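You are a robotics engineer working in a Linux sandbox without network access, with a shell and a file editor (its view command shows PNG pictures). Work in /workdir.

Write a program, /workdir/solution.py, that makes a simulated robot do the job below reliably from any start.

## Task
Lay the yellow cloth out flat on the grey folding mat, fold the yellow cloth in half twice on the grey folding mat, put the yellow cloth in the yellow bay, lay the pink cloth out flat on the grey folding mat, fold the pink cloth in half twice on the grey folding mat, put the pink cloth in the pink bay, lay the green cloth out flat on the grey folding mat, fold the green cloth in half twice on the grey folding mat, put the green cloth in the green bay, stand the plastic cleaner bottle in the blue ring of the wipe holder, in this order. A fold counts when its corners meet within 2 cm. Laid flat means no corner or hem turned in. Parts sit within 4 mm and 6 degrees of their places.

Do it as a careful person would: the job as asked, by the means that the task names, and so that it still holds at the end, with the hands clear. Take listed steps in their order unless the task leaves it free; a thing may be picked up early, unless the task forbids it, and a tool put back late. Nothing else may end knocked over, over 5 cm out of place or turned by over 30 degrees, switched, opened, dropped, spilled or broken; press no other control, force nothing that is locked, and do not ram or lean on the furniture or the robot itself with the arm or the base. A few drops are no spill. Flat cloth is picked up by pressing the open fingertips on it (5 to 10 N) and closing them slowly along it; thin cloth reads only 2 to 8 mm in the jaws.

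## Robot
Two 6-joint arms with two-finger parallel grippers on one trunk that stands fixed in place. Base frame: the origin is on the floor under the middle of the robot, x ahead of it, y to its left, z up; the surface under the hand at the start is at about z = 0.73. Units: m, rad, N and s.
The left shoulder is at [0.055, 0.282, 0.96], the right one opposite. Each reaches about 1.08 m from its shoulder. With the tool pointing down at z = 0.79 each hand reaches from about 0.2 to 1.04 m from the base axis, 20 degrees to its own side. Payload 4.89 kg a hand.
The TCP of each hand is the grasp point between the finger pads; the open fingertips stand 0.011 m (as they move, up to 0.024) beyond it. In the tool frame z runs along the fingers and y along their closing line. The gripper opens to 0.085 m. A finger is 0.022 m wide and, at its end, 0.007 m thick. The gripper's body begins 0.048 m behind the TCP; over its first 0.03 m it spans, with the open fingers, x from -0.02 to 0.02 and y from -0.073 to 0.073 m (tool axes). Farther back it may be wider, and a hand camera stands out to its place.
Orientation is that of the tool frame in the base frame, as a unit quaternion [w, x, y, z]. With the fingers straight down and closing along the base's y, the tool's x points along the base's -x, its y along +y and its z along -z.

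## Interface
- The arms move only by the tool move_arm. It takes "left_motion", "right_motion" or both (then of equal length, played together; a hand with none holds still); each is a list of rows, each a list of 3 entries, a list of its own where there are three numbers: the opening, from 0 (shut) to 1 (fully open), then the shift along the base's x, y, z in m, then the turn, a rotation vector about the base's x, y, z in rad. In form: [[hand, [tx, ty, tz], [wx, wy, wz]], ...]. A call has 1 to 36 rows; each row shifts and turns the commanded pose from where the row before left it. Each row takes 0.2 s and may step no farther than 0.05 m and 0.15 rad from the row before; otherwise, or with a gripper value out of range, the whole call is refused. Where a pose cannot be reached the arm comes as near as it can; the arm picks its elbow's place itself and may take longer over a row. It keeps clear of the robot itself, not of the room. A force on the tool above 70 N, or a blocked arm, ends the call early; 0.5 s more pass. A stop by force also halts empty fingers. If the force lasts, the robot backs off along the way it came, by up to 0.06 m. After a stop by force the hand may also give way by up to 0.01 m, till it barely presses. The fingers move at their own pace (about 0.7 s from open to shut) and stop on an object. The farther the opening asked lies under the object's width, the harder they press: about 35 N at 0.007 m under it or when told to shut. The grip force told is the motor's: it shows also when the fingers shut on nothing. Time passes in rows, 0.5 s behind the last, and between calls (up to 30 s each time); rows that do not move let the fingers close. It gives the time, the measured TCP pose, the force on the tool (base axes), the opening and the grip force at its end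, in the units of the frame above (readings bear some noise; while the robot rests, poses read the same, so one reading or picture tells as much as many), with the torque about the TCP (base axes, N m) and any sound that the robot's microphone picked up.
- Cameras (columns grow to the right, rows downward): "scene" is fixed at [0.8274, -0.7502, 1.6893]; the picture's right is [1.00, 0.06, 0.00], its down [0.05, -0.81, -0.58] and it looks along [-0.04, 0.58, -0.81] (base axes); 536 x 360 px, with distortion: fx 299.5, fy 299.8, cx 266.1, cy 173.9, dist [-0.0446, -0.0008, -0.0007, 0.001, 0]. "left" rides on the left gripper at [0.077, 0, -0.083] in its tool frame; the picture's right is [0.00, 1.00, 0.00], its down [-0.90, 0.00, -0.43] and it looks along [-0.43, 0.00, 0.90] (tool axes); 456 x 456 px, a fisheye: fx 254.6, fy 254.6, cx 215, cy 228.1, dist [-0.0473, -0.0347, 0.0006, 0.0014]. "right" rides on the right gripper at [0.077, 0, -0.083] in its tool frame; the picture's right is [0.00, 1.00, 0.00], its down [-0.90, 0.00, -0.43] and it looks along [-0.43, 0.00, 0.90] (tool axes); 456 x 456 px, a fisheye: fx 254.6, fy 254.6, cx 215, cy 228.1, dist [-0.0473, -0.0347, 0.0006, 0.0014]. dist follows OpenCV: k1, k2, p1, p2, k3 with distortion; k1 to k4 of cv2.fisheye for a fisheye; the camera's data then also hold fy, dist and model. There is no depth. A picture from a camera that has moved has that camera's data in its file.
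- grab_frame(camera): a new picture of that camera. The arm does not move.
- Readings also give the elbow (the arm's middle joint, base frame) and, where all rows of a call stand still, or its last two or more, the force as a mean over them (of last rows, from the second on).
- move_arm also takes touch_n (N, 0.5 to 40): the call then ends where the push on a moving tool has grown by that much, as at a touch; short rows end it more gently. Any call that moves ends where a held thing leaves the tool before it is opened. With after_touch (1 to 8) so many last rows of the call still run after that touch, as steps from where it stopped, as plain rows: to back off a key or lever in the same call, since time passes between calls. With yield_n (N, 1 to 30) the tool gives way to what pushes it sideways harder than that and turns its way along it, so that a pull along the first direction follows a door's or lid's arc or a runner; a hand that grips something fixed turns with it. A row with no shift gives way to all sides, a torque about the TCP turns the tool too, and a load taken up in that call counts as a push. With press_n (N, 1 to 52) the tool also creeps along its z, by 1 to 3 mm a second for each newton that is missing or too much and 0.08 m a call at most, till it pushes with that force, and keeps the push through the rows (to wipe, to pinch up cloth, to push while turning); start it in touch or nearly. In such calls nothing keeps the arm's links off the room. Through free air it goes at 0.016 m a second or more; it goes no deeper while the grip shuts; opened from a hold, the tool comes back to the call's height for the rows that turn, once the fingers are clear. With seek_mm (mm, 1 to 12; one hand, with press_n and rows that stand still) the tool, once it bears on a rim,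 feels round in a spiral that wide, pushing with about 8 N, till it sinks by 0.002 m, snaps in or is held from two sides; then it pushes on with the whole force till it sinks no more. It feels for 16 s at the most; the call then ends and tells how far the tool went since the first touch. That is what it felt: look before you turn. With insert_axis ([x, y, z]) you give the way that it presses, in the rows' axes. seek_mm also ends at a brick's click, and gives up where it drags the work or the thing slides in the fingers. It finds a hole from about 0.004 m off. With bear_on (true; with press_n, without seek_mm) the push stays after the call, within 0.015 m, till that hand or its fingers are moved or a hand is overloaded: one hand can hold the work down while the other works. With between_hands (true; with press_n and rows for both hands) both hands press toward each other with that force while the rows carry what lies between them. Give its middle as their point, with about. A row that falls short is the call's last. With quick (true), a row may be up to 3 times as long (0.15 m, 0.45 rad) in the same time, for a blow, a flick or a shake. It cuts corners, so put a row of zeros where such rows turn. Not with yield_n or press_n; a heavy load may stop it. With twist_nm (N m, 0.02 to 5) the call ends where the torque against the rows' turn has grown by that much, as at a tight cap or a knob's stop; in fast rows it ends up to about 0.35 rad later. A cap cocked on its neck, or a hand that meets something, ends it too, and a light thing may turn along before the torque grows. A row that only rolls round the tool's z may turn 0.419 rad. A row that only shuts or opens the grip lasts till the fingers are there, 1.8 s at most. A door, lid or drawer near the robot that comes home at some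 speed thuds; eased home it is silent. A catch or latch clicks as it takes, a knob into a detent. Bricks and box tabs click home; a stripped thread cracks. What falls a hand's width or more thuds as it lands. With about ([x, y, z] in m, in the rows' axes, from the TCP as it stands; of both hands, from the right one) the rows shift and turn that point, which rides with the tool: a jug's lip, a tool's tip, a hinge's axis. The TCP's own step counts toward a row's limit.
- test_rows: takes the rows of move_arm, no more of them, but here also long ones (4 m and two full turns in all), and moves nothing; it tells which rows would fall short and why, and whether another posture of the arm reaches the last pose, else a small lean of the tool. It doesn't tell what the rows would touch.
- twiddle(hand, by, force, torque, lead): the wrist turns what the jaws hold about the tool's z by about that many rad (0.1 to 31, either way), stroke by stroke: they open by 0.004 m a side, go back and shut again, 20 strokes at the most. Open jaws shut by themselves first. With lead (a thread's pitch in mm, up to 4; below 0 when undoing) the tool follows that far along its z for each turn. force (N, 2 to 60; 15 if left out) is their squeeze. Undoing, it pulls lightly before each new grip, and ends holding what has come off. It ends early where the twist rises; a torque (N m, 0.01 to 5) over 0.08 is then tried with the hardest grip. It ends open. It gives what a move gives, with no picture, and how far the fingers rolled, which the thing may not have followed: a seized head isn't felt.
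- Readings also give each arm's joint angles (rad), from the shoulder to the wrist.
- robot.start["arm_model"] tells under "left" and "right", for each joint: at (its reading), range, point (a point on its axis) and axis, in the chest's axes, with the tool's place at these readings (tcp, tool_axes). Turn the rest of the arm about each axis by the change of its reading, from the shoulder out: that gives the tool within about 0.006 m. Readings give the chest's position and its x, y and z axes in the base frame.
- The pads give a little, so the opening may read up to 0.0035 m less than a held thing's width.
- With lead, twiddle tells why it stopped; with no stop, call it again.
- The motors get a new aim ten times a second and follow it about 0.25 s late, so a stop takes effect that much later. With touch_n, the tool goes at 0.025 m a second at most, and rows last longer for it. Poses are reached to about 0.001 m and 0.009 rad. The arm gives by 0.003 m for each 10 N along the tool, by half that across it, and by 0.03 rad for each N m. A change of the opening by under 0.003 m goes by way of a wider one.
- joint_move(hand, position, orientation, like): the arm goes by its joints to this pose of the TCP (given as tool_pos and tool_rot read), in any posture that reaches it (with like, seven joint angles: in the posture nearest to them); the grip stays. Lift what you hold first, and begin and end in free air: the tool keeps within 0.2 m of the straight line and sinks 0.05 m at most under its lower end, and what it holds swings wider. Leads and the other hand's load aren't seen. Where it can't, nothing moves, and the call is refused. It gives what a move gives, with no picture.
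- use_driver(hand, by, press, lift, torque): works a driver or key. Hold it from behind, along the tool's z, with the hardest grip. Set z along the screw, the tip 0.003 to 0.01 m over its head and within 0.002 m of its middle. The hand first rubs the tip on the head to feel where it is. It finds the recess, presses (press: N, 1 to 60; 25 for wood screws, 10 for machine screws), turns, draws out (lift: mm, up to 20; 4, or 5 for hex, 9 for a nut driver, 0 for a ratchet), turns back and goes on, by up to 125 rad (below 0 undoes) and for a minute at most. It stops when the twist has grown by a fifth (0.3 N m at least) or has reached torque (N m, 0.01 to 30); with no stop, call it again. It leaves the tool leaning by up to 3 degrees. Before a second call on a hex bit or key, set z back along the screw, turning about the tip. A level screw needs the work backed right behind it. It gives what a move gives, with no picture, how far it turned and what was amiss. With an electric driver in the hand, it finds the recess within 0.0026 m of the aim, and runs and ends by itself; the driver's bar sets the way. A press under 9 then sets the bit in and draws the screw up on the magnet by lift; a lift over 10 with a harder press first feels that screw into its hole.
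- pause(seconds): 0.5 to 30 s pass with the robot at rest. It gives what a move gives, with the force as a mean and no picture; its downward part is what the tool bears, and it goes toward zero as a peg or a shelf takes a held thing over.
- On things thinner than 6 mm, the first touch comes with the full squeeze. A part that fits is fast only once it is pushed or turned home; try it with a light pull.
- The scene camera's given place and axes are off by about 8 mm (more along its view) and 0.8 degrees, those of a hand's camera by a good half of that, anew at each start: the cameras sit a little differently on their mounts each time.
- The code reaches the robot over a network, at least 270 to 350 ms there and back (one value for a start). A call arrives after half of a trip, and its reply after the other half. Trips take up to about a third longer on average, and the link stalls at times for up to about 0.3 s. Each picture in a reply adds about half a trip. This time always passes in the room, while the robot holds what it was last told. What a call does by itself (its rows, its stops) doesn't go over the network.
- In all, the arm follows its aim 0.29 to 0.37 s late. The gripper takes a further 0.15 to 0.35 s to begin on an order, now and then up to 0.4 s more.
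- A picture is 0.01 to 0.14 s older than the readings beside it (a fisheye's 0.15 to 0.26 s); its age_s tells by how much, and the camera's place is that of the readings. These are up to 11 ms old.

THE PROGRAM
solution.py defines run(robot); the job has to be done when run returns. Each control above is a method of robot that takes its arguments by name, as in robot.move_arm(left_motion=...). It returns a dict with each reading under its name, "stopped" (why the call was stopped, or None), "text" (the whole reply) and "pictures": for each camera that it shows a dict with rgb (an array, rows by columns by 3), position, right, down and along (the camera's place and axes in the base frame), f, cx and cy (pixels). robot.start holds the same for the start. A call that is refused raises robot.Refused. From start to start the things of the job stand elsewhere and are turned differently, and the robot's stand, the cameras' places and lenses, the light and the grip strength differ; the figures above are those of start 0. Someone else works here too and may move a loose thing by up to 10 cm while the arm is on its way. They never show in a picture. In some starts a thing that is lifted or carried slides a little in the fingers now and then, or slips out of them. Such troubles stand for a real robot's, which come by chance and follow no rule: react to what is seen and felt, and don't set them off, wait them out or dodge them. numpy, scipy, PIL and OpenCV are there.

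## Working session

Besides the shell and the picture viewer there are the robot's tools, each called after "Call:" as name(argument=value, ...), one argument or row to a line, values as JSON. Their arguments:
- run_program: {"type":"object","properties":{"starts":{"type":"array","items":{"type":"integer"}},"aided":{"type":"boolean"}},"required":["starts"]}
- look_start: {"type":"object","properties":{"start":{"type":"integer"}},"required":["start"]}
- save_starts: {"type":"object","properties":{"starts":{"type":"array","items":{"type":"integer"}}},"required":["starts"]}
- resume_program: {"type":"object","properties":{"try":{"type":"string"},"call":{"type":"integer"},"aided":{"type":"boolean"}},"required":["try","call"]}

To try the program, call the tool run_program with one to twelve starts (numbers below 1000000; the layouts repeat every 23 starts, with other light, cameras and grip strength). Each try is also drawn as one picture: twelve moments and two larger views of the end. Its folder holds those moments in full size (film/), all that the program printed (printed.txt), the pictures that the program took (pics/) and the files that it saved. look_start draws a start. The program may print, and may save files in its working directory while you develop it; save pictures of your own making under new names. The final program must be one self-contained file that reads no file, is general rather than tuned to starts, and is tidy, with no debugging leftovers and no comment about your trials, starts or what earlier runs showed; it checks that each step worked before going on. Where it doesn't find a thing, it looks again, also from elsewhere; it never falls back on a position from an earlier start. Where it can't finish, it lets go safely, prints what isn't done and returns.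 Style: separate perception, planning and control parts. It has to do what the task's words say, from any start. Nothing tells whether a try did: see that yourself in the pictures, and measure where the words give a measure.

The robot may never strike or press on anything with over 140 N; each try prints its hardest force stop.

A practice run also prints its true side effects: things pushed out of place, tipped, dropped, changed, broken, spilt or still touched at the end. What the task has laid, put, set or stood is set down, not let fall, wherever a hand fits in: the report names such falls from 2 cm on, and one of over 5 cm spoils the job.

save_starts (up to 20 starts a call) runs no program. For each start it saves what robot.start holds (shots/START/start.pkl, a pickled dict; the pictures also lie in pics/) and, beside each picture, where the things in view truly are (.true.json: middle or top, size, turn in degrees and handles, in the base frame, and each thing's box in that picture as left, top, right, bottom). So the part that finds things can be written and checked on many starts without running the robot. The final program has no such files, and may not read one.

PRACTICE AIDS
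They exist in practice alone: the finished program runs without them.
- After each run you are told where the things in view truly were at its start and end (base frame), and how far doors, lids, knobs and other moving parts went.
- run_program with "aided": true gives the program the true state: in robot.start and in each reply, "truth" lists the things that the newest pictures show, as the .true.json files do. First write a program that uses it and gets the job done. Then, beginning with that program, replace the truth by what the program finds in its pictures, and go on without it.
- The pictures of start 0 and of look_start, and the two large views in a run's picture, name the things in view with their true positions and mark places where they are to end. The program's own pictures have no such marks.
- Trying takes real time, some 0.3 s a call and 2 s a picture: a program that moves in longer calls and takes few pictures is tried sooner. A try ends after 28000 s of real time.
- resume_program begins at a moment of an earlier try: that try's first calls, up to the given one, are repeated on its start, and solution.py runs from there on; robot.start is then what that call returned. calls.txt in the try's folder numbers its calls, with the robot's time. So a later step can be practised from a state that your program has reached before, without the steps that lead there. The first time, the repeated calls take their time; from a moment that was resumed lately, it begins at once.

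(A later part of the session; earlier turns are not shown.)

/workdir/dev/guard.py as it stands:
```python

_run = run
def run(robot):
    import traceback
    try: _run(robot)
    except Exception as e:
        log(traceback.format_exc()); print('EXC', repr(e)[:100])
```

```bash
cd /workdir; sed -n 380,720p src/3_planning.py
```

```text
            return abs(wrap(bearing(way) - bearing(grip.facing))) / 2 + 5 * norm(end - 0.37 * way - grip.xy) + 5 * crowded + 8 * far

        for hand, (end, way) in sorted(product(HANDS, self.lanes()), key=lambda choice: cost(choice[0], *choice[1])):
            found = self.carry(poses, {hand: grip}, end, way, lay_track(0.32, 0.05, 0.01))
            if found:
                return found
        return None

    def spread(self, poses, option):
        """Two hands lift the cloth, pull it taut and lay it over the mat.

        A cloth that hangs square is draped: it is let go beyond the table's edge, where the pleats fall open.
        """
        ahead = heading(self.mat.yaw)
        plans = []
        for pair in (option.grips, option.grips[::-1]):
            line = pair[0].xy - pair[1].xy
            turn = abs(wrap(bearing(line) - self.mat.yaw - np.pi / 2))
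            side = np.sign(cross(pair[0].facing + pair[1].facing, line))
            if turn < 1.95:
                plans.append((turn + side * option.square, pair, side))
        for _, pair, side in sorted(plans, key=lambda plan: plan[0]):
            width = norm(pair[0].xy - pair[1].xy)
            aside, stretch = max(width - CLOTH_SIDE, 0) / 2, max(option.span - width, 0)
            if option.square:
                grips = [replace(grip, facing=-side * grip.facing, parting=()) for grip in pair]
                end = self.mat.point(-self.brink - (0.01 if side < 0 else 0.022), aside)
                found = self.carry(poses, dict(zip(HANDS, grips)), end, -ahead, lay_track(0.21, 0.05), tilt=0.4, stretch=stretch)
                option.kind += 'D' if side < 0 else 'V'  #DBG
            else:
                end = self.mat.point(0.07 * side - 0.012, aside)
                found = self.carry(poses, dict(zip(HANDS, pair)), end, side * ahead, lay_track(0.22, 0.045, 0.007), stretch=stretch)
            if found:
                return found
        return None

    def tow(self, poses, cloth):
        """Both hands slide a spread cloth by its far corners until it lies in the middle of the mat."""
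        ahead, left = self.mat.normals()[:2]
        tips = [tip for tip in cloth.tips if self.inland(tip.xy) > 0.1]
        ends = [max(tips, key=lambda tip: tip.xy @ (ahead + SIDE[hand] * left), default=None) for hand in HANDS]
        if ends[0] is ends[1] or abs(norm(ends[0].xy - ends[1].xy) / CLOTH_SIDE - 1) > 0.12:
            return None
        along, width = unit(ends[0].xy - ends[1].xy), max(norm(ends[0].xy - ends[1].xy), CLOTH_SIDE) + 0.002
        gap, turn = 0.012, wrap(bearing(left) - bearing(along))
        back, inset = max(0.011, *(0.006 + 1.4 * norm(cloth.border_point(tip.xy) - tip.xy) for tip in ends)), 0.012
        grips = {hand: Grip(tip.xy + back * perp(along) - inset * SIDE[hand] * along, perp(along), ahead, LEVEL, gap)
                 for hand, tip in zip(HANDS, ends)}
        goals = {hand: self.mat.point(CLOTH_SIDE / 2 - 0.012 - back, SIDE[hand] * (width / 2 - inset)) for hand in HANDS}
        found = self.slide(poses, grips, goals, turn, PRESS_FORCE,
                           Progress(held=[goal - CLOTH_SIDE * ahead for goal in goals.values()], towed=True))
        if found: log('chosen', 'TOW', {h: (np.round(g.xy, 3).tolist(), round(float(bearing(g.ridge)), 2)) for h, g in grips.items()})  #DBG
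        return found

    def smooth(self, poses, cloth, progress):
        """One hand holds a nearly flat cloth down while the other strokes its worst corner or hem outward.

        The stroke runs along the weave, which doesn't stretch. It can't undo what lies tucked under the far hem.
        """
        depth, xy, normals = find_flaw(cloth)
        ahead = heading(self.mat.yaw)
        tried = any(norm(xy - before) < 0.04 for before in progress.stroked)
        if tried or depth > 0.04 or min(normal @ ahead for normal in normals) > 0.7:
            return None
        after = replace(progress, stroked=progress.stroked + [xy])
        out, *aside = sorted(normals, key=lambda normal: abs(normal @ ahead))
        end = xy - 0.011 * sum(aside)
        stroke = Grip(end - ((1.4 if aside else 2) * depth + 0.016) * out, perp(out), out, LEVEL, 0.0)
        for lean, hand in product((0.0, 0.15, 0.3, 0.45), sorted(HANDS, key=lambda hand: -SIDE[hand] * out[1])):
            hold = Grip(end - 0.225 * out - 0.006 * sum(aside), out, out, LEVEL, 0.012, lean=lean * out)
            found = self.slide(poses, {hand: stroke, OTHER[hand]: hold}, {hand: end + 0.008 * out}, 0.0, STROKE_FORCE, after)
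            if found:
                log('chosen', 'RUB%.0f' % (1000 * depth), {h: (np.round(g.xy, 3).tolist(), round(float(bearing(g.ridge)), 2)) for h, g in found.grips.items()})  #DBG
                return found
        return None

    def stretched(self, lay, top, taut):
        """The stages of a lay for hands that have parted from top to taut; it shifts clear of the holder."""
        apart = unit(top["left"].tip - top["right"].tip)
        before, after = ((poses["left"].tip - poses["right"].tip) @ apart for poses in (top, taut))
        gained = max(after - before - 0.004, 0)
        aside = (max(before + gained, CLOTH_SIDE) - max(before, CLOTH_SIDE)) / 2
        log('STRETCH', after, gained)  #DBG
        return [{hand: reaching(hand, pose.tip + (SIDE[hand] * gained / 2 + aside) * apart, pose.yaw, pose.gap, pose.lean)
                 for hand, pose in stage.items()} for stage in lay]

    def flatten(self, poses, cloth, progress):
        """The most promising next go at a cloth that does not lie flat on the mat."""
        def rank(option):
            misses = sum(norm(grip.xy - xy) < 0.012 for grip in option.grips for xy in progress.missed)
            return option.score * 0.3 ** misses * np.exp(0.15 * self.random.standard_normal())

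        draped = self.inland(cloth.outline).min() < 0.005 and cloth.area > 0.55 * CLOTH_SIDE ** 2
        found = self.tow(poses, cloth) if (draped or is_flat(cloth)) and not progress.towed else None
        if not found and cloth.area > 0.88 * CLOTH_SIDE ** 2 and self.mat.outside(cloth.outline).max() < 0.003:
            found = self.smooth(poses, cloth, progress)
        if found:
            return found
        cloth.tips = [tip for tip in cloth.tips if self.inland(tip.xy) > 0.012]
        options = sorted(flattening_options(cloth, progress.held), key=rank, reverse=True)
        log('options', [(o.kind, round(float(o.score), 2)) for o in options[:6]])  #DBG
        for option in options:
            found = self.spread(poses, option) if len(option.grips) == 2 else self.trail(poses, option.grips[0], cloth)
            if found:
                log('chosen', option.kind + '%.2f' % option.score, {h: (np.round(g.xy, 3).tolist(), round(float(bearing(g.ridge)), 2)) for h, g in found.grips.items()})  #DBG
                return found
        return None

    # ------------------------------------------------------------ folding and putting away

    def first_fold(self, poses, cloth):
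        """Both hands lift the cloth by its middle line and lay it down doubled, turned to suit the next fold."""
        quad = cloth.quad
        sides = {hand: np.argmax(SIDE[hand] * quad.normals @ perp(heading(self.mat.yaw))) for hand in HANDS}
        along = unit(quad.middles[sides["left"]] - quad.middles[sides["right"]])
        for slant, side in product((0.9, 0.7, -0.9, -0.7), (-1, 1)):
            facing, way = -side * perp(along), side * heading(self.mat.yaw + slant)
            grips = {hand: Grip(quad.middles[k] - 0.014 * SIDE[hand] * along - 0.002 * facing, along, facing,
                                -0.008 * SIDE[hand] * along, firm=True) for hand, k in sides.items()}
            found = self.carry(poses, grips, self.mat.point(-0.012) + (0.045 + 0.5 * OPT.get('low', 0.028)) * way, way, fold_track(0.005))
            if found:
                found.ironed = OPT.get('iron', True)
                log('chosen', 'F1', {h: (np.round(g.xy, 3).tolist(), round(float(bearing(g.ridge)), 2)) for h, g in found.grips.items()})  #DBG
                return found
        return None

    def second_fold(self, poses, cloth, crease):
        """Both hands lift the doubled cloth by its middle line; its crease lies toward crease.

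        They lean apart, so that the outer corners of the fingertips pinch right at the cloth's edges.
        """
        quad = cloth.quad
        first = np.argmax(quad.normals @ crease)
        along = unit(quad.middles[first] - quad.middles[first - 2])
        ends = [(cloth.border_point(quad.middles[first]) - 0.005 * along, along, {}),
                (cloth.border_point(quad.middles[first - 2]) + 0.004 * along, -along,
                 {"peel": OPT.get('peel', 0.022) * along, "least": 0.0027})]
        ends.sort(key=lambda end: -end[0][1])
        for lean, side, slant in product((0.3, 0.45), (-1, 1), (0.0, 0.4, -0.4)):
            way = side * heading(self.mat.yaw + slant)
            facing = perp(along) * np.sign(perp(along) @ way)
            grips = {hand: Grip(xy - 0.011 * np.cos(lean) * out, out, facing, -0.002 * out, lean=-lean * out, firm=True, **more)
                     for hand, (xy, out, more) in zip(HANDS, ends)}
            found = self.carry(poses, grips, self.mat.point(-0.02) + 0.06 * way, way, fold_track(0.006 if OPT.get('iron', True) else 0.004), tilt=OPT.get('tilt', 0.0))
            if found:
                found.ironed = OPT.get('iron', True)
                log('chosen', 'F2', {h: (np.round(g.xy, 3).tolist(), round(float(bearing(g.ridge)), 2)) for h, g in found.grips.items()})  #DBG
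                return found
        return None

    def stow(self, poses, cloth, progress, bay):
        """One hand lifts the folded cloth by its crease and lays it in its bay, its corners toward the robot.

        One finger holds the layers still while the other, on the mat, pushes the crease up against it.
        On letting go, the first finger strokes the top layer back.
        """
        side = np.argmax(cloth.quad.normals @ progress.crease)
        out = cloth.quad.normals[side]
        bite, lean = OPT.get('bite', 0.034), 0.06
        gap = bite + 0.007
        mode = OPT.get('rel', 'a')
        stroke, way_off = dict(a=(0.8 * bite, 0.008), i=(0.85 * bite, 0.008), b=(0.5 * bite, 0.02), d=(0.004, bite), P=(0.6 * bite, 0))[mode]
        parting = [(-share * (stroke - way_off) / 2 * out, share * (stroke + way_off)) for share in (0.25, 0.4, 0.55, 0.7, 0.85, 1, 1, 1)]
        parting = () if mode == 'P' else parting
        end = OPT.get('aim', 0.062) - bite + stroke
        aside = OPT.get('aside', 0.0) * perp(out) * np.sign(perp(out) @ progress.loose)
        grip = Grip(cloth.quad.middles[side] + aside + (gap / 2 - bite) * out, perp(out), out, -0.004 * out, gap, parting,
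                    lean=-lean * out, drift=-gap / 2 * out, least=0.0026, firm=True)
        track = lay_track(0.1, 0.062, 0.005)
        if mode == 'i': track = [(end + 0.058, 0.15 - bite), (end + 0.02, 0.115 - bite), (0.025, 0.022), (0, 0.005)]
        for way in sorted(bay.normals(), key=lambda way: -way @ out):
            ahead = heading(self.mat.yaw)
            if way @ ahead > -0.7 and progress.laid(way).loose @ ahead < 0:
                found = self.carry(poses, {"right": grip}, bay.centre + end * way + turned(aside, bearing(way) - bearing(out)), way,
                                   [(track[0][0], 0.17), *track], bay.z, tilt=0.4 if mode == 'P' else -lean)
                if found:
                    log('chosen', 'ST', {h: (np.round(g.xy, 3).tolist(), round(float(bearing(g.ridge)), 2)) for h, g in found.grips.items()})  #DBG
                    return found
        return None

    def next_go(self, poses, cloth, progress, bay):
        if progress.folds is None:
            return self.flatten(poses, cloth, progress)
        if progress.folds == 0:
            return self.first_fold(poses, cloth)
        if progress.folds == 1:
            return self.second_fold(poses, cloth, progress.crease)
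        return self.stow(poses, cloth, progress, bay)

    # ------------------------------------------------------------ the bottle

    def bottle_pose(self, foot, gap, lean):
        """The right hand round the body of an upright bottle whose foot is at this point."""
        yaw = arm_heading("right", foot) + 0.03
        return Pose(foot + BOTTLE_GRIP * UP, yaw, gap, lean * heading(yaw))

    def bottle_track(self, foot, ring):
        """Where the bottle's foot goes on its way over the ring: low round the holder, if that way is free."""
        ahead, over = heading(self.mat.yaw), at(ring.centre, ring.top + 0.018)
        beyond = max(bay.centre @ ahead + bay.side / 2 for bay in self.bays.values()) + HOLDER_WALL + BOTTLE_WIDTH / 2 + 0.014
        beside = ring.centre + 0.06 * unit(foot[:2] - ring.centre)
        low = [foot[:2], foot[:2] + max(beyond - foot[:2] @ ahead, 0) * ahead, beside + (beyond - beside @ ahead) * ahead]
        line = np.vstack([np.linspace(a, b, 12) for a, b in zip(low, low[1:])])
        if self.off_holder(line).min() < HOLDER_WALL + BOTTLE_WIDTH / 2 + 0.003:
            low = low[:1]
        return [at(xy, foot[2] + 0.008) for xy in low] + [at(low[-1], over[2]), over]

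    def bottle_lean(self, foot):
        """The least lean with which the right hand reaches the bottle and can lift it, or None."""
        for lean in np.arange(0.75, 1.2, 0.025):
            if all(spare_reach("right", self.bottle_pose(foot + rise * UP, OPEN, lean)) > 0.003 for rise in (0, 0.04)):
                return lean
        return None


@dataclass
class Option:
    """A way to take hold of a cloth: one grip to trail it by, or two to spread it by."""
    score: float
    grips: list
    span: float = 0.0       # up to which two hands may part
    square: bool = False    # whether the cloth will hang from two neighbouring corners at its full width
    kind: str = ''  #DBG


def stroking(stroke):
    """Letting go of a pleat while the fingers slide this far."""
    return [(LEVEL, 0.012), (0.4 * stroke, PINCH_GAP + 0.004), (stroke, PINCH_GAP + 0.004)]


def corner_grip(tip, facing):
    """A pleat along the line that halves a corner."""
    out = tip.outward
    return Grip(tip.xy - 0.021 * out, out, facing, -0.009 * out, parting=stroking(0.014 * out))


def hem_grip(xy, out, facing):
    """A pleat across a hem, just inside it."""
    return Grip(xy - 0.011 * out, out, facing, -0.008 * out, parting=stroking(0.008 * out))


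def peg_grip(xy, front, aside):
    """A pleat along the front hem, right at its end: the cloth then hangs at its full width, as if pegged out."""
    return Grip(xy - (PINCH_GAP / 2 + 0.012) * front - 0.011 * aside, aside, front, -0.005 * (front + aside),
                parting=stroking(0.045 * front + 0.003 * aside))


def corner_beliefs(cloth, held):
    """Each tip with the belief (0..1) that it is one of the cloth's four corners."""
    def hung(points):
        """How far points lie from the line between the held ones."""
        line = np.linspace(held[0], held[-1], 20)
        return norm(points[..., None, :] - line).min(-1)

    for tip in cloth.tips:
        pleated = 0.45 * bell(tip.angle - 0.8, 0.35) * min(tip.straight / 0.025, 1)
        # Only a corner gets this far from the rest of the cloth, and a corner hangs lowest.
        far_out = 0.7 * np.clip((norm(cloth.outline - tip.xy).max() / CLOTH_SIDE - 1.1) / 0.15, 0, 1)
        lowest = 0.45 * bell(hung(cloth.outline).max() - hung(tip.xy), 0.012) if held else 0.0
        belief = 1 - (1 - max(tip.cornerness, pleated, 0.04)) * (1 - max(far_out, lowest) * (tip.angle < 2.1))
        yield belief * (1.0 if cloth.room(tip.xy - 0.02 * tip.outward) > 0.04 else 0.1), tip


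def front_of(cloth, a, b):
    """Across the line between two points, away from the cloth's middle."""
    normal = perp(unit(a - b))
    return normal * (1 if normal @ (a - cloth.centre) > 0 else -1)


def pair_option(cloth, a, b, belief):
    """Spreading the cloth by two tips, taken for the ends of one hem."""
    distance, along, front = norm(a.xy - b.xy), unit(a.xy - b.xy), front_of(cloth, a.xy, b.xy)
    border = cloth.border(a.xy, b.xy)
    bulge = (cloth.outline[border] - a.xy) @ front
    score = (belief * (0.25 + 0.75 * bell(max(bulge.max(), 0), 0.03)) * (0.4 + 0.6 * bell(distance - CLOTH_SIDE, 0.04))
             * (0.6 + 0.4 * np.mean(cloth.shade[border] < 0.12)))
    grips, pegs = [], 0
    for tip, aside in ((a, along), (b, -along)):
        hem, flank = sorted(tip.legs, key=lambda leg: leg @ aside)
        if abs(tip.angle - np.pi / 2) < 0.35 and tip.straight > 0.02 and hem @ aside < -0.5 and flank @ front < 0:
            own_front = unit(-flank + np.sign(perp(hem) @ -flank) * perp(hem))
            grips.append(peg_grip(tip.xy, own_front, perp(own_front) * np.sign(perp(own_front) @ -hem)))
            pegs += 1
        else:
            grips.append(corner_grip(tip, turned(tip.outward, np.pi / 4 * np.sign(cross(aside, front)))))
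    taut = distance > 0.98 * CLOTH_SIDE and np.abs(bulge).max() < 0.006
    deep = ((a.xy - cloth.outline) @ front).max() > 0.62 * CLOTH_SIDE
    return Option(score, grips, 0.0 if taut else 1.36 * CLOTH_SIDE, pegs == 2 and deep and cloth.area > 0.6 * CLOTH_SIDE ** 2,
                  kind='P%d_' % pegs,  #DBG
                  )


def kite_options(cloth, head, tail, belief):
    """Spreading a drawn-out cloth by one end and by a hem near the other, which lets a free corner hang lowest."""
    for way in (1, -1):
        run = cloth.run(tail, way)
        length = norm(run[-1] - run[0])
        if length > 0.045:
            i = max(min(len(run) - 24, 150), 35)
            out = -way * perp(unit(run[min(i + 9, len(run) - 1)] - run[i - 9]))
            along = unit(head.xy - run[i])
            front = perp(along) * np.sign(perp(along) @ out)
            yield Option(0.5 * belief * (0.4 + 0.6 * bell(tail.angle - np.pi / 2, 0.4)) * min(0.3 + length / 0.14, 1.2),
                         [corner_grip(head, front), hem_grip(run[i], out, front)], 1.36 * CLOTH_SIDE,
                         kind='K',  #DBG
                         )


def flattening_options(cloth, held):
    cover = cloth.area / CLOTH_SIDE ** 2
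    crumpled = np.clip((0.7 - cover) / 0.2, 0.1, 1)
    corners = list(corner_beliefs(cloth, held))
    for belief, tip in corners:
        again = any(norm(tip.xy - xy) < 0.05 for xy in held)
        yield Option((0.02 + 0.13 * belief) * crumpled * (0.3 if again else 1), [corner_grip(tip, -tip.outward)],
                     kind='T',  #DBG
                     )
    for angle in (0.0, np.pi / 2, 0.8, -0.8):
        yield Option(0.002, [Grip(cloth.centre, heading(angle), heading(angle), 0.01 * heading(angle))],
                     kind='C',  #DBG
                     )
    for (belief_a, a), (belief_b, b) in combinations(corners, 2):
        distance, belief = norm(a.xy - b.xy) / CLOTH_SIDE, np.sqrt(belief_a * belief_b)
        if 0.72 < distance < 1.1:
            fresh = sum(all(norm(tip.xy - xy) > 0.06 for xy in held) for tip in (a, b))
            yield pair_option(cloth, a, b, belief * (0.6 + cover) * (0.3, 0.75, 1.0)[fresh])
        elif distance > 1.12:
            yield from kite_options(cloth, a, b, belief * crumpled)
            yield from kite_options(cloth, b, a, belief * crumpled)
        # Held by a corner and by any far point, the cloth lets a neighbour of that corner hang lowest.
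        if distance > 0.55 and not all(any(norm(tip.xy - xy) < 0.05 for xy in held) for tip in (a, b)):
            front = front_of(cloth, a.xy, b.xy)
            yield Option((0.17 * max(belief_a, belief_b) + 0.1 * belief) * min(distance + 0.1, 1) * crumpled,
                         [corner_grip(a, front), corner_grip(b, front)], 1.36 * CLOTH_SIDE,
                         kind='S',  #DBG
                         )
```

```bash
cd /workdir; cat src/4_control.py
```

```text
# ======================================================================================
# Control
# ======================================================================================

TROUBLE = ("its limit", "left the tool", "blocked")     # words in the robot's reasons for a stop
GOES, BOTTLE_GOES = 85, 6       # at each cloth and at the bottle, before giving up


class Setback(Exception):
    """A step did not work out."""


class Arms:
    """Plays stages on the robot and keeps track of the commanded poses."""

    def __init__(self, robot):
        self.robot = robot
        self.reading = robot.start
        self.mounts = {camera: np.zeros(6) for camera in (*HANDS, "scene")}
        self.poses = {hand: Pose.measured(self.reading[hand + "_tool_pos"], self.reading[hand + "_tool_rot"], OPEN, 0.0)
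                      for hand in HANDS}
        self.n = 0; self.t0 = time.time(); self.tag = ''  #DBG

    def gap(self, hand):
        return self.reading[hand + "_finger_gap"]

    def measured(self, hand):
        pose = self.poses[hand]
        return Pose.measured(self.reading[hand + "_tool_pos"], self.reading[hand + "_tool_rot"], pose.gap, pose.yaw)

    def move(self, *stages, hands=HANDS, settle=False, stride=0.045, **options):
        """Returns whether a touch or search that was asked for ended the move; any other early end is a setback."""
        track = [self.poses, *steps(self.poses, [*stages, *[{}] * (2 * settle)], stride)]
        for first in range(0, len(track) - 1, 36):
            part = track[first:first + 37]
            rows = {hand + "_motion": [self.row(a[hand], b[hand]) for a, b in zip(part, part[1:])] for hand in hands}
            try:
                self.reading = self.robot.move_arm(**rows, **options)
            except self.robot.Refused as refusal:
                raise Setback(f"a move was refused: {refusal}") from refusal
            self.poses = dict(part[-1])
            stopped = self.reading["stopped"]
            r = self.reading  #DBG
            log('t', r['time_s'], 'real', int(time.time() - self.t0), 'rows', len(part) - 1, options, [l[:150] for l in r['text'].split('\n') if not l.startswith(('left_', 'right_', 'chest', 'time_s', 'left joints', 'right joints', 'truth'))])  #DBG
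            for h in hands: log('    ', h, r[h + '_tool_pos'], 'err', np.round(1000 * (np.array(r[h + '_tool_pos']) - self.poses[h].pos), 1), 'yaw %.2f lean %.2f' % (self.poses[h].yaw, norm(self.poses[h].lean)), 'F', r[h + '_ft_force'], 'gap', r[h + '_finger_gap'], r[h + '_finger_force'])  #DBG
            astray = any(norm(self.measured(hand).pos - self.poses[hand].pos) > 0.02 for hand in hands)
            at_rest = settle and first + 37 >= len(track)
            if stopped or astray or at_rest or "press_n" in options:
                for hand in hands:
                    give = 0.0003 * max(self.reading[hand + "_ft_force"][2], 0) * ("press_n" in options)
                    self.poses[hand] = self.measured(hand).moved(-give * UP)
            if stopped and options.keys() & {"touch_n", "seek_mm"} and not any(word in stopped for word in TROUBLE):
                return True
            if stopped or (astray and "press_n" not in options):
                raise Setback(stopped or "a hand fell short of its goal")
        return False

    @staticmethod
    def row(a, b):
        turn = cv2.Rodrigues(b.axes @ a.axes.T)[0].ravel()
        return [float(min(b.gap / OPEN, 1)), (b.pos - a.pos).tolist(), turn.tolist()]

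    def look(self, camera):
        picture = self.robot.grab_frame(camera=camera)["pictures"][camera]
        self.n += 1; log('look', self.n, camera, self.tag)  #DBG
        pickle.dump({'pic': picture, 'mount': self.mounts[camera]}, open('f%03d_%s_%s.pkl' % (self.n, camera, self.tag), 'wb'))  #DBG
        return View(camera, picture, self.mounts[camera])


class Job:
    """The steps of the job, each checked before the next."""

    def __init__(self, robot):
        self.arms = Arms(robot)
        self.plan = Planner()
        self.ring = None

    # ------------------------------------------------------------ moving and looking

    def go(self, goal, first=()):
        """Takes the stages in first, then a free way to the goal, and comes to rest."""
        poses = self.arms.poses
        for stage in first:
            poses = {**poses, **stage}
        route = self.plan.route(poses, goal)
        if route is None:
            if first:
                self.arms.move(*first)
            raise Setback("there is no free way for the hands")
        self.arms.move(*first, *route, settle=True)

    def views_from(self, goal, cameras=HANDS):
        if any(norm(pose.pos - self.arms.poses[hand].pos) + abs(pose.yaw - self.arms.poses[hand].yaw) > 0.03
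               for hand, pose in goal.items()):
            self.go(goal)
        return [self.arms.look(camera) for camera in cameras]

    def views_of(self, xy, hand=None):
        hand, goals = self.plan.viewpoints(xy, hand)
        goals.sort(key=lambda goal: norm(goal[hand].pos - self.arms.poses[hand].pos))
        return [self.views_from(goal, [hand])[0] for goal in goals]

    def search(self, finder, views, what):
        """What finder makes of the views at hand, else of views from further places over the table."""
        found = finder(views)
        for ahead, left in ((0.75, 0.15), (0.92, 0.15), (0.75, 0.33), (0.92, 0.42), (0.7, 0.55)):
            if found is None:
                goal = {hand: self.plan.lookout(hand, [ahead, min(left * SIDE[hand], 0.36)], height=0.28) for hand in HANDS}
                found = finder(self.views_from(goal, (*HANDS, "scene")))
        if found is None:
            raise Setback(f"the {what} is not to be seen")
        return found

    def survey(self):
        """Finds the mat, the bays and the ring, and calibrates the hand cameras on the mat's edges."""
        def first(finder):
            return lambda views: next((found for found in map(finder, views) if found is not None), None)

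        self.arms.tag = 'cal'  #DBG
        plan, scene = self.plan, self.arms.look("scene")
        plan.mat = self.search(first(find_mat), [scene], "mat")
        views = [view for goal in plan.calibration_poses() for view in self.views_from(goal)]
        plan.mat, mounts = calibrate(views, first(find_mat)(views) or plan.mat)
        self.arms.mounts.update(mounts)
        plan.brink = find_brink(views, plan.mat)
        log('mat', plan.mat, mounts, plan.brink)  #DBG
        for colour in CLOTHS:
            plan.bays[colour] = self.search(first(lambda view: find_bay(view, colour)), views + [scene], colour + " bay")
        self.arms.tag = 'bays'  #DBG
        holder = np.mean([bay.centre for bay in plan.bays.values()], axis=0)
        close = self.views_of(holder + [0.05, 0])
        for colour, bay in plan.bays.items():
            nearest_first = sorted(close, key=lambda view: norm(view.place[:2] - bay.centre))
            plan.bays[colour] = first(lambda view: find_bay(view, colour))(nearest_first) or bay
        self.ring = self.search(lambda seen: find_ring(seen, holder), close, "blue ring")
        plan.cap = find_cap(views + close + [scene])
        log('bays', plan.bays, 'cap', plan.cap, self.ring)  #DBG

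    def see(self, colour):
        """The cloth of this colour as it lies now."""
        plan = self.plan
        views = self.views_from(plan.watch())
        cap = find_cap(views)
        plan.cap = plan.cap if cap is None else cap
        spot = self.search(lambda seen: spot_cloth(seen, colour, plan.bays[colour]), views, colour + " cloth")
        if plan.mat.outside(spot) > 0.0:
            views = self.views_of(spot)
        cloth = find_cloth(views, colour, Grid(spot, 0.25, 0.001), plan.mat.z, plan.bays)
        if cloth is None:
            raise Setback(f"the {colour} cloth is not where it was spotted")
        q = cloth.quad  #DBG
        log('SEE', self.arms.tag, 'area %.4f' % cloth.area, 'centre', q.centre, 'sides', q.sides, 'gaps', q.gaps, 'stray', q.stray, 'skew', q.skew, 'yaw', wrap(bearing(q.normals[0]), np.pi / 2))  #DBG
        return cloth

    # ------------------------------------------------------------ handling cloth

    def nest(self, hand, targets, shift):
        """Readies two loose layers for one pinch, which by itself takes only the top one; returns the pose for it.

        The fingertips slide the top layer back, raise a ridge in the one under it and slide the top one over that.
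        """
        arms, pose, lifted, narrow = self.arms, targets[hand], 0.016 * UP, 0.022
        start = pose.moved(at(0.0055 * unit(shift), 0))
        arms.move({hand: start}, {}, {}, {}, {hand: start.moved(at(shift, 0))}, {}, hands=list(targets), stride=0.004, press_n=OPT.get('pf', PRESS_FORCE))
        arms.move({hand: arms.poses[hand].moved(lifted / 2)}, {hand: pose.moved(lifted / 2)}, {hand: pose}, hands=[hand], settle=True)
        self.peek(hand)  #DBG
        arms.move({hand: pose}, {}, {}, {hand: pose.moved(gap=0.012)}, hands=[hand], press_n=PRESS_FORCE)
        behind = start.moved(at(shift, 0), narrow)
        arms.move({hand: arms.poses[hand].moved(lifted / 4)}, {hand: pose.moved(lifted, narrow)}, {},
                  {hand: behind.moved(lifted)}, {hand: behind}, hands=[hand], settle=True)
        self.peek(hand)  #DBG
        arms.move({}, {}, {}, {hand: start.moved(gap=narrow)}, {}, hands=[hand], stride=0.004, press_n=6)
        self.peek(hand)  #DBG
        return replace(start, pos=at(start.pos, arms.poses[hand].pos[2]), gap=narrow)

    def peek(self, hand):  #DBG
        if OPT.get('peek'): tag = self.arms.tag; self.arms.tag = 'p' + tag; self.arms.look(hand); self.arms.tag = tag  #DBG

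    def closeup(self, xy):  #DBG
        tag = self.arms.tag; self.arms.tag = 'c' + tag  #DBG
        self.views_from({'right': self.plan.lookout('right', xy + [0.06, 0], height=0.09), 'left': self.plan.park('left')}, ['right']); self.arms.tag = tag  #DBG

    def shut(self, targets, grips):
        """Presses the open fingertips on the cloth, shuts them, and eases off so that they grip in full."""
        arms, hands = self.arms, list(targets)
        closing = [{hand: pose.moved(gap=0.0) for hand, pose in targets.items()}]
        if any(grips[hand].drift is not None for hand in hands):
            closing = [{hand: pose.moved(at(share * grips[hand].drift, 0), (1 - share) * pose.gap)
                        for hand, pose in targets.items()} for share in np.linspace(0, 1, 9)[1:]] + [{}, {}]
        arms.move(targets, {}, {}, *closing, hands=hands, press_n=PRESS_FORCE)
        arms.move({hand: arms.measured(hand).moved(0.0005 * UP) for hand in hands}, {}, hands=hands)
        weak = [hand for hand in hands if arms.reading[hand + "_finger_force"] < 15
                and arms.gap(hand) > (0.0013 if grips[hand].firm else 0.005)]
        if weak:
            eased = {hand: arms.poses[hand].moved(0.0012 * UP) for hand in weak}
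            arms.move(eased, {hand: pose.moved(gap=arms.gap(hand) + 0.004) for hand, pose in eased.items()}, eased, {}, hands=weak)

    def tip_pleats(self, grips):
        """A pleat with a flat top props the fingers apart; taken again a little aside, it tips over."""
        arms = self.arms
        for aside in (0.004, -0.008):
            propped = {hand: arms.poses[hand] for hand, grip in grips.items() if grip.firm and arms.gap(hand) > 0.008}
            if propped:
                log('PROPPED', {h: arms.gap(h) for h in propped})  #DBG
                opened = {hand: pose.moved(0.002 * UP, 0.024) for hand, pose in propped.items()}
                arms.move(opened, {}, hands=list(propped))
                self.shut({hand: pose.moved(aside * pose.axes[:, 1]) for hand, pose in opened.items()},
                          {hand: replace(grips[hand], drift=None) for hand in propped})

    def pinch(self, handling):
        """Pinches the cloth at each grip; a miss is tried again further in."""
        arms, grips = self.arms, handling.grips
        arms.move(*handling.approach, settle=True)
        targets = handling.approach[-1]
        for _ in range(2):
            nested = {hand: self.nest(hand, targets, grips[hand].peel) for hand in targets if grips[hand].peel is not None}
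            self.shut({**targets, **nested}, grips)
            self.tip_pleats(grips)
            targets = {hand: pose.moved(at(grips[hand].inward, 0), pose.gap + 0.004)
                       for hand, pose in targets.items() if arms.gap(hand) < grips[hand].least}
            log('PINCH', {h: arms.gap(h) for h in grips})  #DBG
            if not targets:
                return
            opened = {hand: arms.poses[hand].moved(0.002 * UP, 0.02) for hand in targets}
            arms.move(opened, {}, {hand: pose.moved(0.012 * UP) for hand, pose in opened.items()},
                      {hand: pose.moved(0.012 * UP) for hand, pose in targets.items()}, {}, targets, hands=list(targets))
        raise Setback("the fingers did not get hold of the cloth")

    def handle(self, handling, colour):
        """Pinches the cloth up, lays it down, lets go and returns where the fingers left it."""
        plan, arms, hands = self.plan, self.arms, list(handling.grips)
        self.pinch(handling)
        first = {hand: arms.gap(hand) for hand in hands}
        stride = OPT.get('stride', 0.035) if any(grip.firm for grip in handling.grips.values()) else 0.045
        arms.move(*handling.lift, hands=hands, stride=stride)
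        lay = handling.lay
        if handling.stretch > 0:
            top = dict(arms.poses)
            apart = unit(top["left"].tip - top["right"].tip) * handling.stretch / 2
            arms.move({hand: top[hand].moved(SIDE[hand] * apart) for hand in HANDS}, touch_n=2.0)
            lay = plan.stretched(lay, top, arms.poses)
        if OPT.get('peek'): tag = arms.tag; arms.tag = 'p' + tag; [arms.look(h) for h in hands]; arms.tag = tag  #DBG
        if any(arms.gap(hand) < 0.001 for hand in hands):
            raise Setback("the cloth slipped out")
        # A bundle is not pressed on the mat, where it may catch.
        bundled = [hand for hand in hands if not handling.grips[hand].firm and (first[hand] > 0.0045 or arms.gap(hand) > 0.0032)]
        log('BUNDLED', bundled)  #DBG
        last = {hand: pose.moved(0.011 * (hand in bundled) * UP) for hand, pose in lay[-1].items()}
        if handling.ironed:
            arms.move(*lay[:-1], hands=hands, stride=stride)
            arms.move({}, {}, {}, last, {}, hands=hands, stride=0.007, press_n=IRONING_FORCE)
        else:
            arms.move(*lay[:-1], last, hands=hands, stride=stride)
        held = [pose.tip[:2] for pose in lay[-1].values()]
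        if plan.inland(held[0]) < 0:
            cover = cover_behind(arms.look("scene"), colour, plan.mat.point(-plan.brink))
            log('COVER', cover)  #DBG
            if cover < 0.5:
                raise Setback("the cloth might slide off the table")
        self.release(hands, [[entry for entry in step if entry[0] not in bundled] for step in handling.parting])
        return held

    def slide(self, slide):
        """Presses the fingertips on the cloth, slides them and lifts them off again."""
        arms = self.arms
        arms.move(*slide.approach, settle=True)
        arms.move({}, {}, {}, {}, slide.goal, {}, stride=0.012 if len(slide.goal) == 2 else 0.007, press_n=slide.force)
        self.go(self.plan.watch(), [{hand: pose.moved(rise * UP) for hand, pose in arms.poses.items()} for rise in (0.008, 0.03)])

    def release(self, hands, parting=()):
        """Lets go, pressing on the cloth through the steps of a parting, and brings the hands back over the mat."""
        arms = self.arms
        held = {hand: arms.poses[hand] for hand in hands}
        opening = [{hand: held[hand].moved(at(shift, 0) + (tip_length(0) - tip_length(gap)) * held[hand].axis, gap)
                    for hand, shift, gap in step} for step in parting]
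        if any(opening):
            arms.move({}, {}, {}, *opening, hands=list(opening[0]), stride=0.008, press_n=PARTING_FORCE)
        opened = {hand: pose.moved(0.002 * UP, arms.gap(hand) + 0.014) for hand, pose in held.items() if arms.poses[hand].gap == 0}
        poses = {**arms.poses, **opened}
        back = {hand: poses[hand].moved(-0.03 * poses[hand].axis) for hand in hands}
        up = {hand: reaching(hand, pose.tip + 0.06 * UP, pose.yaw, pose.gap, pose.lean) for hand, pose in back.items()}
        self.go(self.plan.watch(), [opened] * 4 * bool(opened) + [back, up])

    def recover(self):
        """After a setback: clears the hands; what they hold aloft or over the table's edge is laid on the mat."""
        plan, arms = self.plan, self.arms
        inland = {hand: plan.inland(pose.tip[:2]) for hand, pose in arms.poses.items()}
        holding = [hand for hand, pose in arms.poses.items() if pose.gap == 0 and arms.gap(hand) > 0.001
                   and (pose.tip[2] > TABLE_Z + 0.04 or inland[hand] < 0.02)]
        free = {hand: arms.poses[hand].moved(gap=0.03) for hand in HANDS if hand not in holding}
        raised = {}
        for hand, pose in {**arms.poses, **free}.items():
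            xy = pose.tip[:2] + (hand in holding) * max(0.12 - inland[hand], 0) * heading(plan.mat.yaw)
            raised[hand] = reaching(hand, at(xy, max(pose.tip[2], TABLE_Z + 0.15)), pose.yaw, pose.gap, pose.lean)
        arms.move(free, {}, {}, raised)
        if holding:
            hand = max(holding, key=arms.gap)
            other, (end, way) = OTHER[hand], list(plan.lanes())[4 + (hand == "right")]
            lane = [{hand: reaching(hand, at(end - back * way, plan.mat.z + height), arms.poses[hand].yaw, 0.0)}
                    for back, height in lay_track(0.3, 0.02, 0.012)]
            self.go({other: plan.park(other), **lane[0]}, [{other: arms.poses[other].moved(gap=0.03)}, {}, {}])
            arms.move(*lane[1:], hands=[hand])
            self.release([hand])

    def folds_of(self, cloth, progress):
        """How often the cloth is neatly folded on the mat, given how it was before the last go; else None."""
        if self.plan.mat.outside(cloth.quad.corners).max() > 0.003:
            return None
        if is_flat(cloth):
            return 0
        if progress.folds == 0 and is_halved(cloth):
            return 1
        if progress.folds == 1 and is_quartered(cloth, progress.crease, progress.loose):
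            return 2
        return None

    def put_away(self, colour):
        """Lays a cloth flat, folds it twice and stows it; after a step that fails it lays it flat anew."""
        plan, arms, bay = self.plan, self.arms, self.plan.bays[colour]
        progress, upset = Progress(), False
        for _ in range(GOES):
            self.count = getattr(self, 'count', -1) + 1; arms.tag = '%s%d' % (colour[0], self.count); OPT.get('vary', lambda: 0)()  #DBG
            go = None
            try:
                if upset:
                    self.recover()
                    upset = False
                cloth = self.see(colour)
                OPT.get('seen', lambda *a: 0)(self, cloth, progress)  #DBG
                progress.folds = self.folds_of(cloth, progress)
                log('FOLDS', progress.folds); OPT['peek'] = progress.folds in (1, ); OPT['folds'] = progress.folds; OPT.get('cap', lambda f: 0)(progress.folds)  #DBG
                go = plan.next_go(arms.poses, cloth, progress, bay)
                if go is None:
                    raise Setback("no grip on the cloth can be reached")
                if isinstance(go, Slide):
                    self.slide(go)
                    progress = go.after
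                else:
                    progress = progress.after(go, self.handle(go, colour))
                if progress.folds == 2: OPT.get('stowed', lambda *a: 0)(self, bay, progress)  #DBG
                if progress.folds == 2 and is_stowed(self.views_of(bay.centre), colour, bay):
                    return
            except Setback as setback:  #DBG
                log('SETBACK', setback)  #DBG
#FINAL            except Setback:
                tried = [grip.xy for grip in go.grips.values()] if go else []
                progress, upset = Progress(held=progress.held, missed=progress.missed + tried), True
        raise Setback(f"the {colour} cloth would not lie as it should")

    # ------------------------------------------------------------ the bottle

    def see_cap(self, views=()):
        """The middle of the bottle's cap, from close by."""
        plan = self.plan
        if plan.cap is not None:
            views = self.views_of(plan.cap[:2] - [0.15, 0], "right")
        rough = self.search(find_cap, views, "bottle")
        if plan.cap is None or norm(rough - plan.cap) > 0.06:
            plan.cap = rough
            close = find_cap(self.views_of(rough[:2] - [0.15, 0], "right"))
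            rough = rough if close is None else close
        plan.cap = rough
        log('CAP', rough)  #DBG
        return rough

    def grasp_bottle(self, cap):
        """Takes the upright bottle by its body; returns where its foot is and the hand's lean."""
        plan, arms = self.plan, self.arms
        foot = at(cap, cap[2] - CAP_HEIGHT if cap[2] - CAP_HEIGHT > TABLE_Z + 0.012 else TABLE_Z)
        lean = plan.bottle_lean(foot)
        if lean is None:
            raise Setback("the bottle is out of reach")
        grasp = plan.bottle_pose(foot, OPEN, lean)
        if not shows_cap(self.views_from({"right": grasp.moved(-0.1 * grasp.axis)}, ["right"])[0], cap):
            raise Setback("the bottle is not where it was")
        arms.move({"right": grasp}, hands=["right"], stride=0.02, settle=True)
        arms.move({"right": grasp.moved(gap=0.0)}, hands=["right"], settle=True)
        if abs(arms.gap("right") - BOTTLE_WIDTH) > 0.008:
            raise Setback("the fingers missed the bottle")
        return foot, lean

    def seat_bottle(self, foot, lean):
        """Carries the held bottle over the ring and feels it in; if it won't go in, back to where it stood."""
        plan, arms = self.plan, self.arms

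        def foot_height():
            return arms.measured("right").pos[2] - BOTTLE_GRIP - HOLDER_FLOOR_Z

        track = [{"right": plan.bottle_pose(point, 0.0, lean)} for point in plan.bottle_track(foot, self.ring)]
        arms.move(*track, hands=["right"], stride=0.03, settle=True)
        arms.look('right')  #DBG
        self.lower_bottle()
        log('FOOT', foot_height())  #DBG
        if foot_height() > 0.015:
            arms.move({}, {}, hands=["right"], press_n=10, seek_mm=8, insert_axis=[0, 0, -1])
            log('FOOT', foot_height())  #DBG
        if foot_height() > 0.022:
            arms.move(*track[::-1], hands=["right"], stride=0.03, settle=True)
            raise Setback("the bottle does not go into the ring")
        self.free_bottle()
        plan.cap = at(self.ring.centre, HOLDER_FLOOR_Z + CAP_HEIGHT)

    def lower_bottle(self):
        """Lowers the held bottle until it stands on something."""
        pose = self.arms.poses["right"]
        self.arms.move({"right": replace(pose, pos=at(pose.pos, TABLE_Z + BOTTLE_GRIP - 0.005))},
                       hands=["right"], stride=0.004, touch_n=4.0)

    def free_bottle(self):
        pose = self.arms.poses["right"].moved(gap=OPEN)
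        self.arms.move({"right": pose}, {}, {"right": pose.moved(-0.12 * pose.axis)}, hands=["right"], stride=0.02)

    def stand_bottle(self):
        """Stands the bottle in its ring and looks whether it is there."""
        arms = self.arms
        arms.tag = 'bottle'  #DBG
        for _ in range(BOTTLE_GOES):
            try:
                cap = self.see_cap()
                if norm(cap[:2] - self.ring.centre) < 0.01 and abs(cap[2] - CAP_HEIGHT - HOLDER_FLOOR_Z) < 0.012:
                    return
                if cap[2] < TABLE_Z + 0.09: raise Setback('lying')  #DBG
                self.seat_bottle(*self.grasp_bottle(cap))
            except Setback as setback:  #DBG
                log('SETBACK', setback)  #DBG
#FINAL            except Setback:
                if arms.poses["right"].gap == 0 and arms.gap("right") > BOTTLE_WIDTH / 2:
                    self.lower_bottle()
                self.free_bottle()
        raise Setback("the bottle would not stand in its ring")

    def let_go(self):
        """Leaves the hands empty and away from the work, as far as the robot still can."""
        with suppress(Setback):
            self.recover()
        with suppress(Setback):
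            self.go({hand: self.plan.park(hand) for hand in HANDS})


def run(robot):
    job = Job(robot)
    todo = [f"the {colour} cloth is not folded and in its bay" for colour in CLOTHS] + ["the bottle is not in its ring"]
    try:
        job.survey()
        for colour in CLOTHS:
            job.put_away(colour)
            todo.pop(0)
        job.stand_bottle()
        print("All three cloths lie folded in their bays, and the bottle stands in its ring.")
    except Setback as setback:
        job.let_go()
        print(f"Stopped, as {setback}. Not done: {'; '.join(todo)}.")
```

```bash
cd /workdir; cat dev/x17.py; cat dev/x18.py; cat dev/build.py; cat dev/lib.py
```

```text
def shots(job, xy, kind):
    arms, plan, tag = job.arms, job.plan, job.arms.tag
    for pre, yaw, height in (('c', 0.0, 0.09), ('l', 0.0, 0.045), ('m', -1.3, 0.05)):
        arms.tag = pre + kind + tag
        pose = plan.lookout('right', xy + (0.06 if pre == 'c' else 0.05) * heading(yaw), yaw, height)
        try: job.views_from({'right': pose, 'left': plan.park('left')}, ['right'])
        except Setback: log('no view', pre)
    arms.tag = tag

_job, _folds = run, Job.folds_of
def run(robot):
    k = int(round(robot.start['pictures']['scene']['f'] * 100))
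    rng = np.random.default_rng(k + 3); t0 = time.time(); order = []
    colour = CLOTHS[k % 3]; other = 'pink' if colour == 'green' else 'green'
    def vary():
        OPT.update(pf=float(rng.choice([6.0, 9.0])), stride=0.035)
        log('MODE', {k: v for k, v in OPT.items() if not callable(v)})
    def cap(folds):
        if time.time() - t0 > 2700 and folds is None: raise KeyboardInterrupt
    def folds_of(job, cloth, progress):
        folds = _folds(job, cloth, progress)
        if folds != 2: return folds
        arms, plan = job.arms, job.plan
        base, bay = arms.tag, plan.bays[other]; OPT['peek'] = False
        log('LOOSE', base, progress.crease, progress.loose, cloth.quad.centre); shots(job, cloth.quad.centre, 'mat')
        for n in range(1, 8):
            if time.time() - t0 > 3300: raise KeyboardInterrupt
            if not order: order.extend(rng.permutation(10))
            j = order.pop(); arms.tag = '%sx%d' % (base, n)
            OPT.update(rel='aibdP'[j % 5], bite=(0.034, 0.046)[j // 5], stride=float(rng.choice([0.035, 0.018])), aim=0.06)
            log('MODE', {k: v for k, v in OPT.items() if not callable(v)})
            go = plan.stow(arms.poses, cloth, progress, bay)
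            if go is None and n > 1:
                c, way = cloth.quad.centre, progress.crease
                shift = bay.centre - 0.004 * way - c
                s = plan.slide(arms.poses, {'right': Grip(c, way, way, LEVEL, 0.06)}, {'right': c + shift}, 0.0, 5, None)
                if s:
                    log('NUDGE', shift); arms.move(*s.approach, settle=True)
                    arms.move({}, {}, {}, s.goal, {}, {}, hands=['right'], stride=0.005, press_n=5)
                    arms.move(*[{'right': arms.poses['right'].moved(r * UP)} for r in (0.008, 0.05)], hands=['right'], settle=True)
                    shots(job, bay.centre, 'nudge')
                    seen = find_cloth(job.views_of(bay.centre), colour, Grid(bay.centre, 0.15, 0.001), bay.z, plan.bays)
                    cloth.__dict__.update(seen.__dict__)
                    go = plan.stow(arms.poses, cloth, progress, bay)
            if go is None: log('no practice plan'); break
            log('PRACTICE', arms.tag)
            job.pinch(go)
            arms.move(*go.lift, *go.lay, hands=['right'], stride=OPT['stride'])
            watch = plan.watch; plan.watch = lambda: {'right': plan.lookout('right', bay.centre + [0.06, 0], 0.0, 0.09), 'left': plan.park('left')}
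            try: job.release(['right'], go.parting)
            finally: plan.watch = watch
            new = progress.laid(go.way); progress.crease, progress.loose = new.crease, new.loose
            log('LOOSE', arms.tag, progress.crease, progress.loose, bay.centre); shots(job, bay.centre, 'bay')
            seen = find_cloth(job.views_of(bay.centre), colour, Grid(bay.centre, 0.15, 0.001), bay.z, plan.bays)
            if seen is None: break
            cloth.__dict__.update(seen.__dict__)
            log('INBAY', arms.tag, cloth.area / 0.128 ** 2, (cloth.outline - bay.centre).dot(go.way).max(), (cloth.outline - bay.centre).dot(go.way).min(), is_quartered(cloth, progress.crease, progress.loose))
            if not 0.85 < cloth.area / 0.128 ** 2 < 1.17: break
        arms.tag = base; OPT['stride'] = 0.035
        cloth.__dict__.update(job.see(colour).__dict__)
        return None
    Job.folds_of = folds_of
    OPT.update(vary=vary, cap=cap)
    job = Job(robot); log('COLOUR', colour)
    try:
        job.survey(); job.put_away(colour)
    except KeyboardInterrupt: print('time cap')
    except Setback as s: print(s)

def shots(job, xy, kind, which='l'):
    arms, plan, tag = job.arms, job.plan, job.arms.tag
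    for pre, yaw, height in (('l', 0.0, 0.045), ('m', -1.3, 0.05)):
        if pre not in which: continue
        arms.tag = pre + kind + tag
        pose = plan.lookout('right', xy + 0.05 * heading(yaw), yaw, height)
        try: job.views_from({'right': pose, 'left': plan.park('left')}, ['right'])
        except Setback: log('no view', pre)
    arms.tag = tag

def graze(job, edge, out, kind):
    arms, plan, tag = job.arms, job.plan, job.arms.tag
    hand = 'left' if out[1] > 0 else 'right'
    pose = reaching(hand, at(edge - 0.002 * out, TABLE_Z + (0.04 if hand == 'left' else 0.06)), bearing(-out), OPEN, -0.7 * out)
    arms.tag = kind + tag; log('GRAZE', arms.tag, edge, out)
    try:
        if not plan.clear({hand: pose}): raise Setback('x')
        job.go({hand: pose.moved(0.06 * UP), OTHER[hand]: plan.park(OTHER[hand])})
        arms.move({hand: pose}, hands=[hand], settle=True); arms.look(hand)
        arms.move({hand: pose.moved(0.06 * UP)}, hands=[hand])
    except Setback: log('no view', kind)
    arms.tag = tag

_job, _stowed = run, is_stowed
def is_stowed(*a):
    _stowed(*a); return True
def run(robot):
    k = int(round(robot.start['pictures']['scene']['f'] * 100))
    rng = np.random.default_rng(k + 3); t0 = time.time(); order = []
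    def cap(folds):
        if time.time() - t0 > 3200 and folds is None: raise KeyboardInterrupt
        OPT['peek'] = False
        if folds == 0: OPT.update([dict(low=0.0, iron=False), dict(low=0.028, iron=True), dict(low=0.028, iron=True)][rng.integers(3)])
        if folds == 1:
            if not order: order.extend(rng.permutation(3))
            OPT.update([dict(low=0.028, iron=True, tilt=0.0), dict(low=0.028, iron=True, tilt=0.4), dict(low=0.028, iron=False, tilt=0.6)][order.pop()])
        if folds == 2: OPT.update(rel=str(rng.choice(['i', 'a'])), aside=float(rng.choice([0, 0.015])), aim=0.06)
        log('MODE', {k: v for k, v in OPT.items() if not callable(v)})
    def seen(job, cloth, progress):
        q = cloth.quad
        if progress.folds == 0 and 0.4 < cloth.area / CLOTH_SIDE ** 2 < 0.6:
            ends = np.argsort(q.sides)[:2]; e = max(ends, key=lambda i: q.normals[i][1])
            log('HALF', job.arms.tag, progress.crease, q.centre); graze(job, q.middles[e], q.normals[e], 'h')
        if progress.folds == 1:
            log('LOOSE', job.arms.tag, progress.crease, progress.loose, q.centre)
            e = np.argmax(q.normals @ (progress.loose + progress.crease)); graze(job, q.middles[e], q.normals[e], 'q')
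            shots(job, q.centre, 'mat')
    def stowed(job, bay, progress):
        job.arms.tag += 'x1'
        log('LOOSE', job.arms.tag, progress.crease, progress.loose, bay.centre); shots(job, bay.centre, 'bay', 'lm')
    OPT.update(cap=cap, seen=seen, stowed=stowed)
    job = Job(robot)
    try:
        job.survey()
        mock = type(robot).__name__ == 'Mock'
        for n in range(3 if mock else 6): job.put_away(CLOTHS[(k * (not mock) + n) % 3])
    except KeyboardInterrupt: print('time cap')
    except Setback as s: print(s)
"""python3 dev/build.py [experiment.py | final] -> solution.py"""
import sys, glob, re
src = ''.join(open(f).read() for f in sorted(glob.glob('/workdir/src/[1-9]_*.py')))
arg = sys.argv[1] if len(sys.argv) > 1 else ''
if arg == 'final':
    src = ''.join(l for l in src.splitlines(True) if not l.rstrip().endswith('#DBG'))
    src = src.replace('#FINAL', '')
    assert 'OPT' not in src and 'log(' not in src.replace('np.log(', '')
else:
    src += (open(arg).read() if arg else '') + open('/workdir/dev/guard.py').read()
open('/workdir/solution.py', 'w').write(src); print(len(src.splitlines()), 'lines')
import sys,glob,os,re
sys.path.insert(0,'/workdir/dev'); from montage import montage
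os.chdir('/tmp')
exec(''.join(open(f).read() for f in sorted(glob.glob('/workdir/src/[1-3]_*.py'))))
def log(*a): pass
MAT=Square(np.array([0.795,-0.055]),0,0.33,0.733); HOLD=[Square(np.array(c),0,0.166,0.735) for c in ([0.903,-0.335],[0.725,-0.335],[0.725,-0.513])]
def load(f):
    d=pickle.load(open(f,'rb')); return View(os.path.basename(f).split('_')[1],d['pic'],d['mount'])
def files(run,k,tag='*'): return sorted(glob.glob(f'/workdir/runs/{run}_start{k}/f[0-9]*_{tag}.pkl'))
def logtext(run,k): return open(f'/workdir/runs/{run}_start{k}/log.txt').read()
def ortho(v,D,z=0.734): return np.ascontiguousarray(D.warp(v,z).astype(np.uint8)[...,::-1])
def save(ims,cols,lab): cv2.imwrite('/workdir/view/m.png',montage(ims,cols,lab))
```

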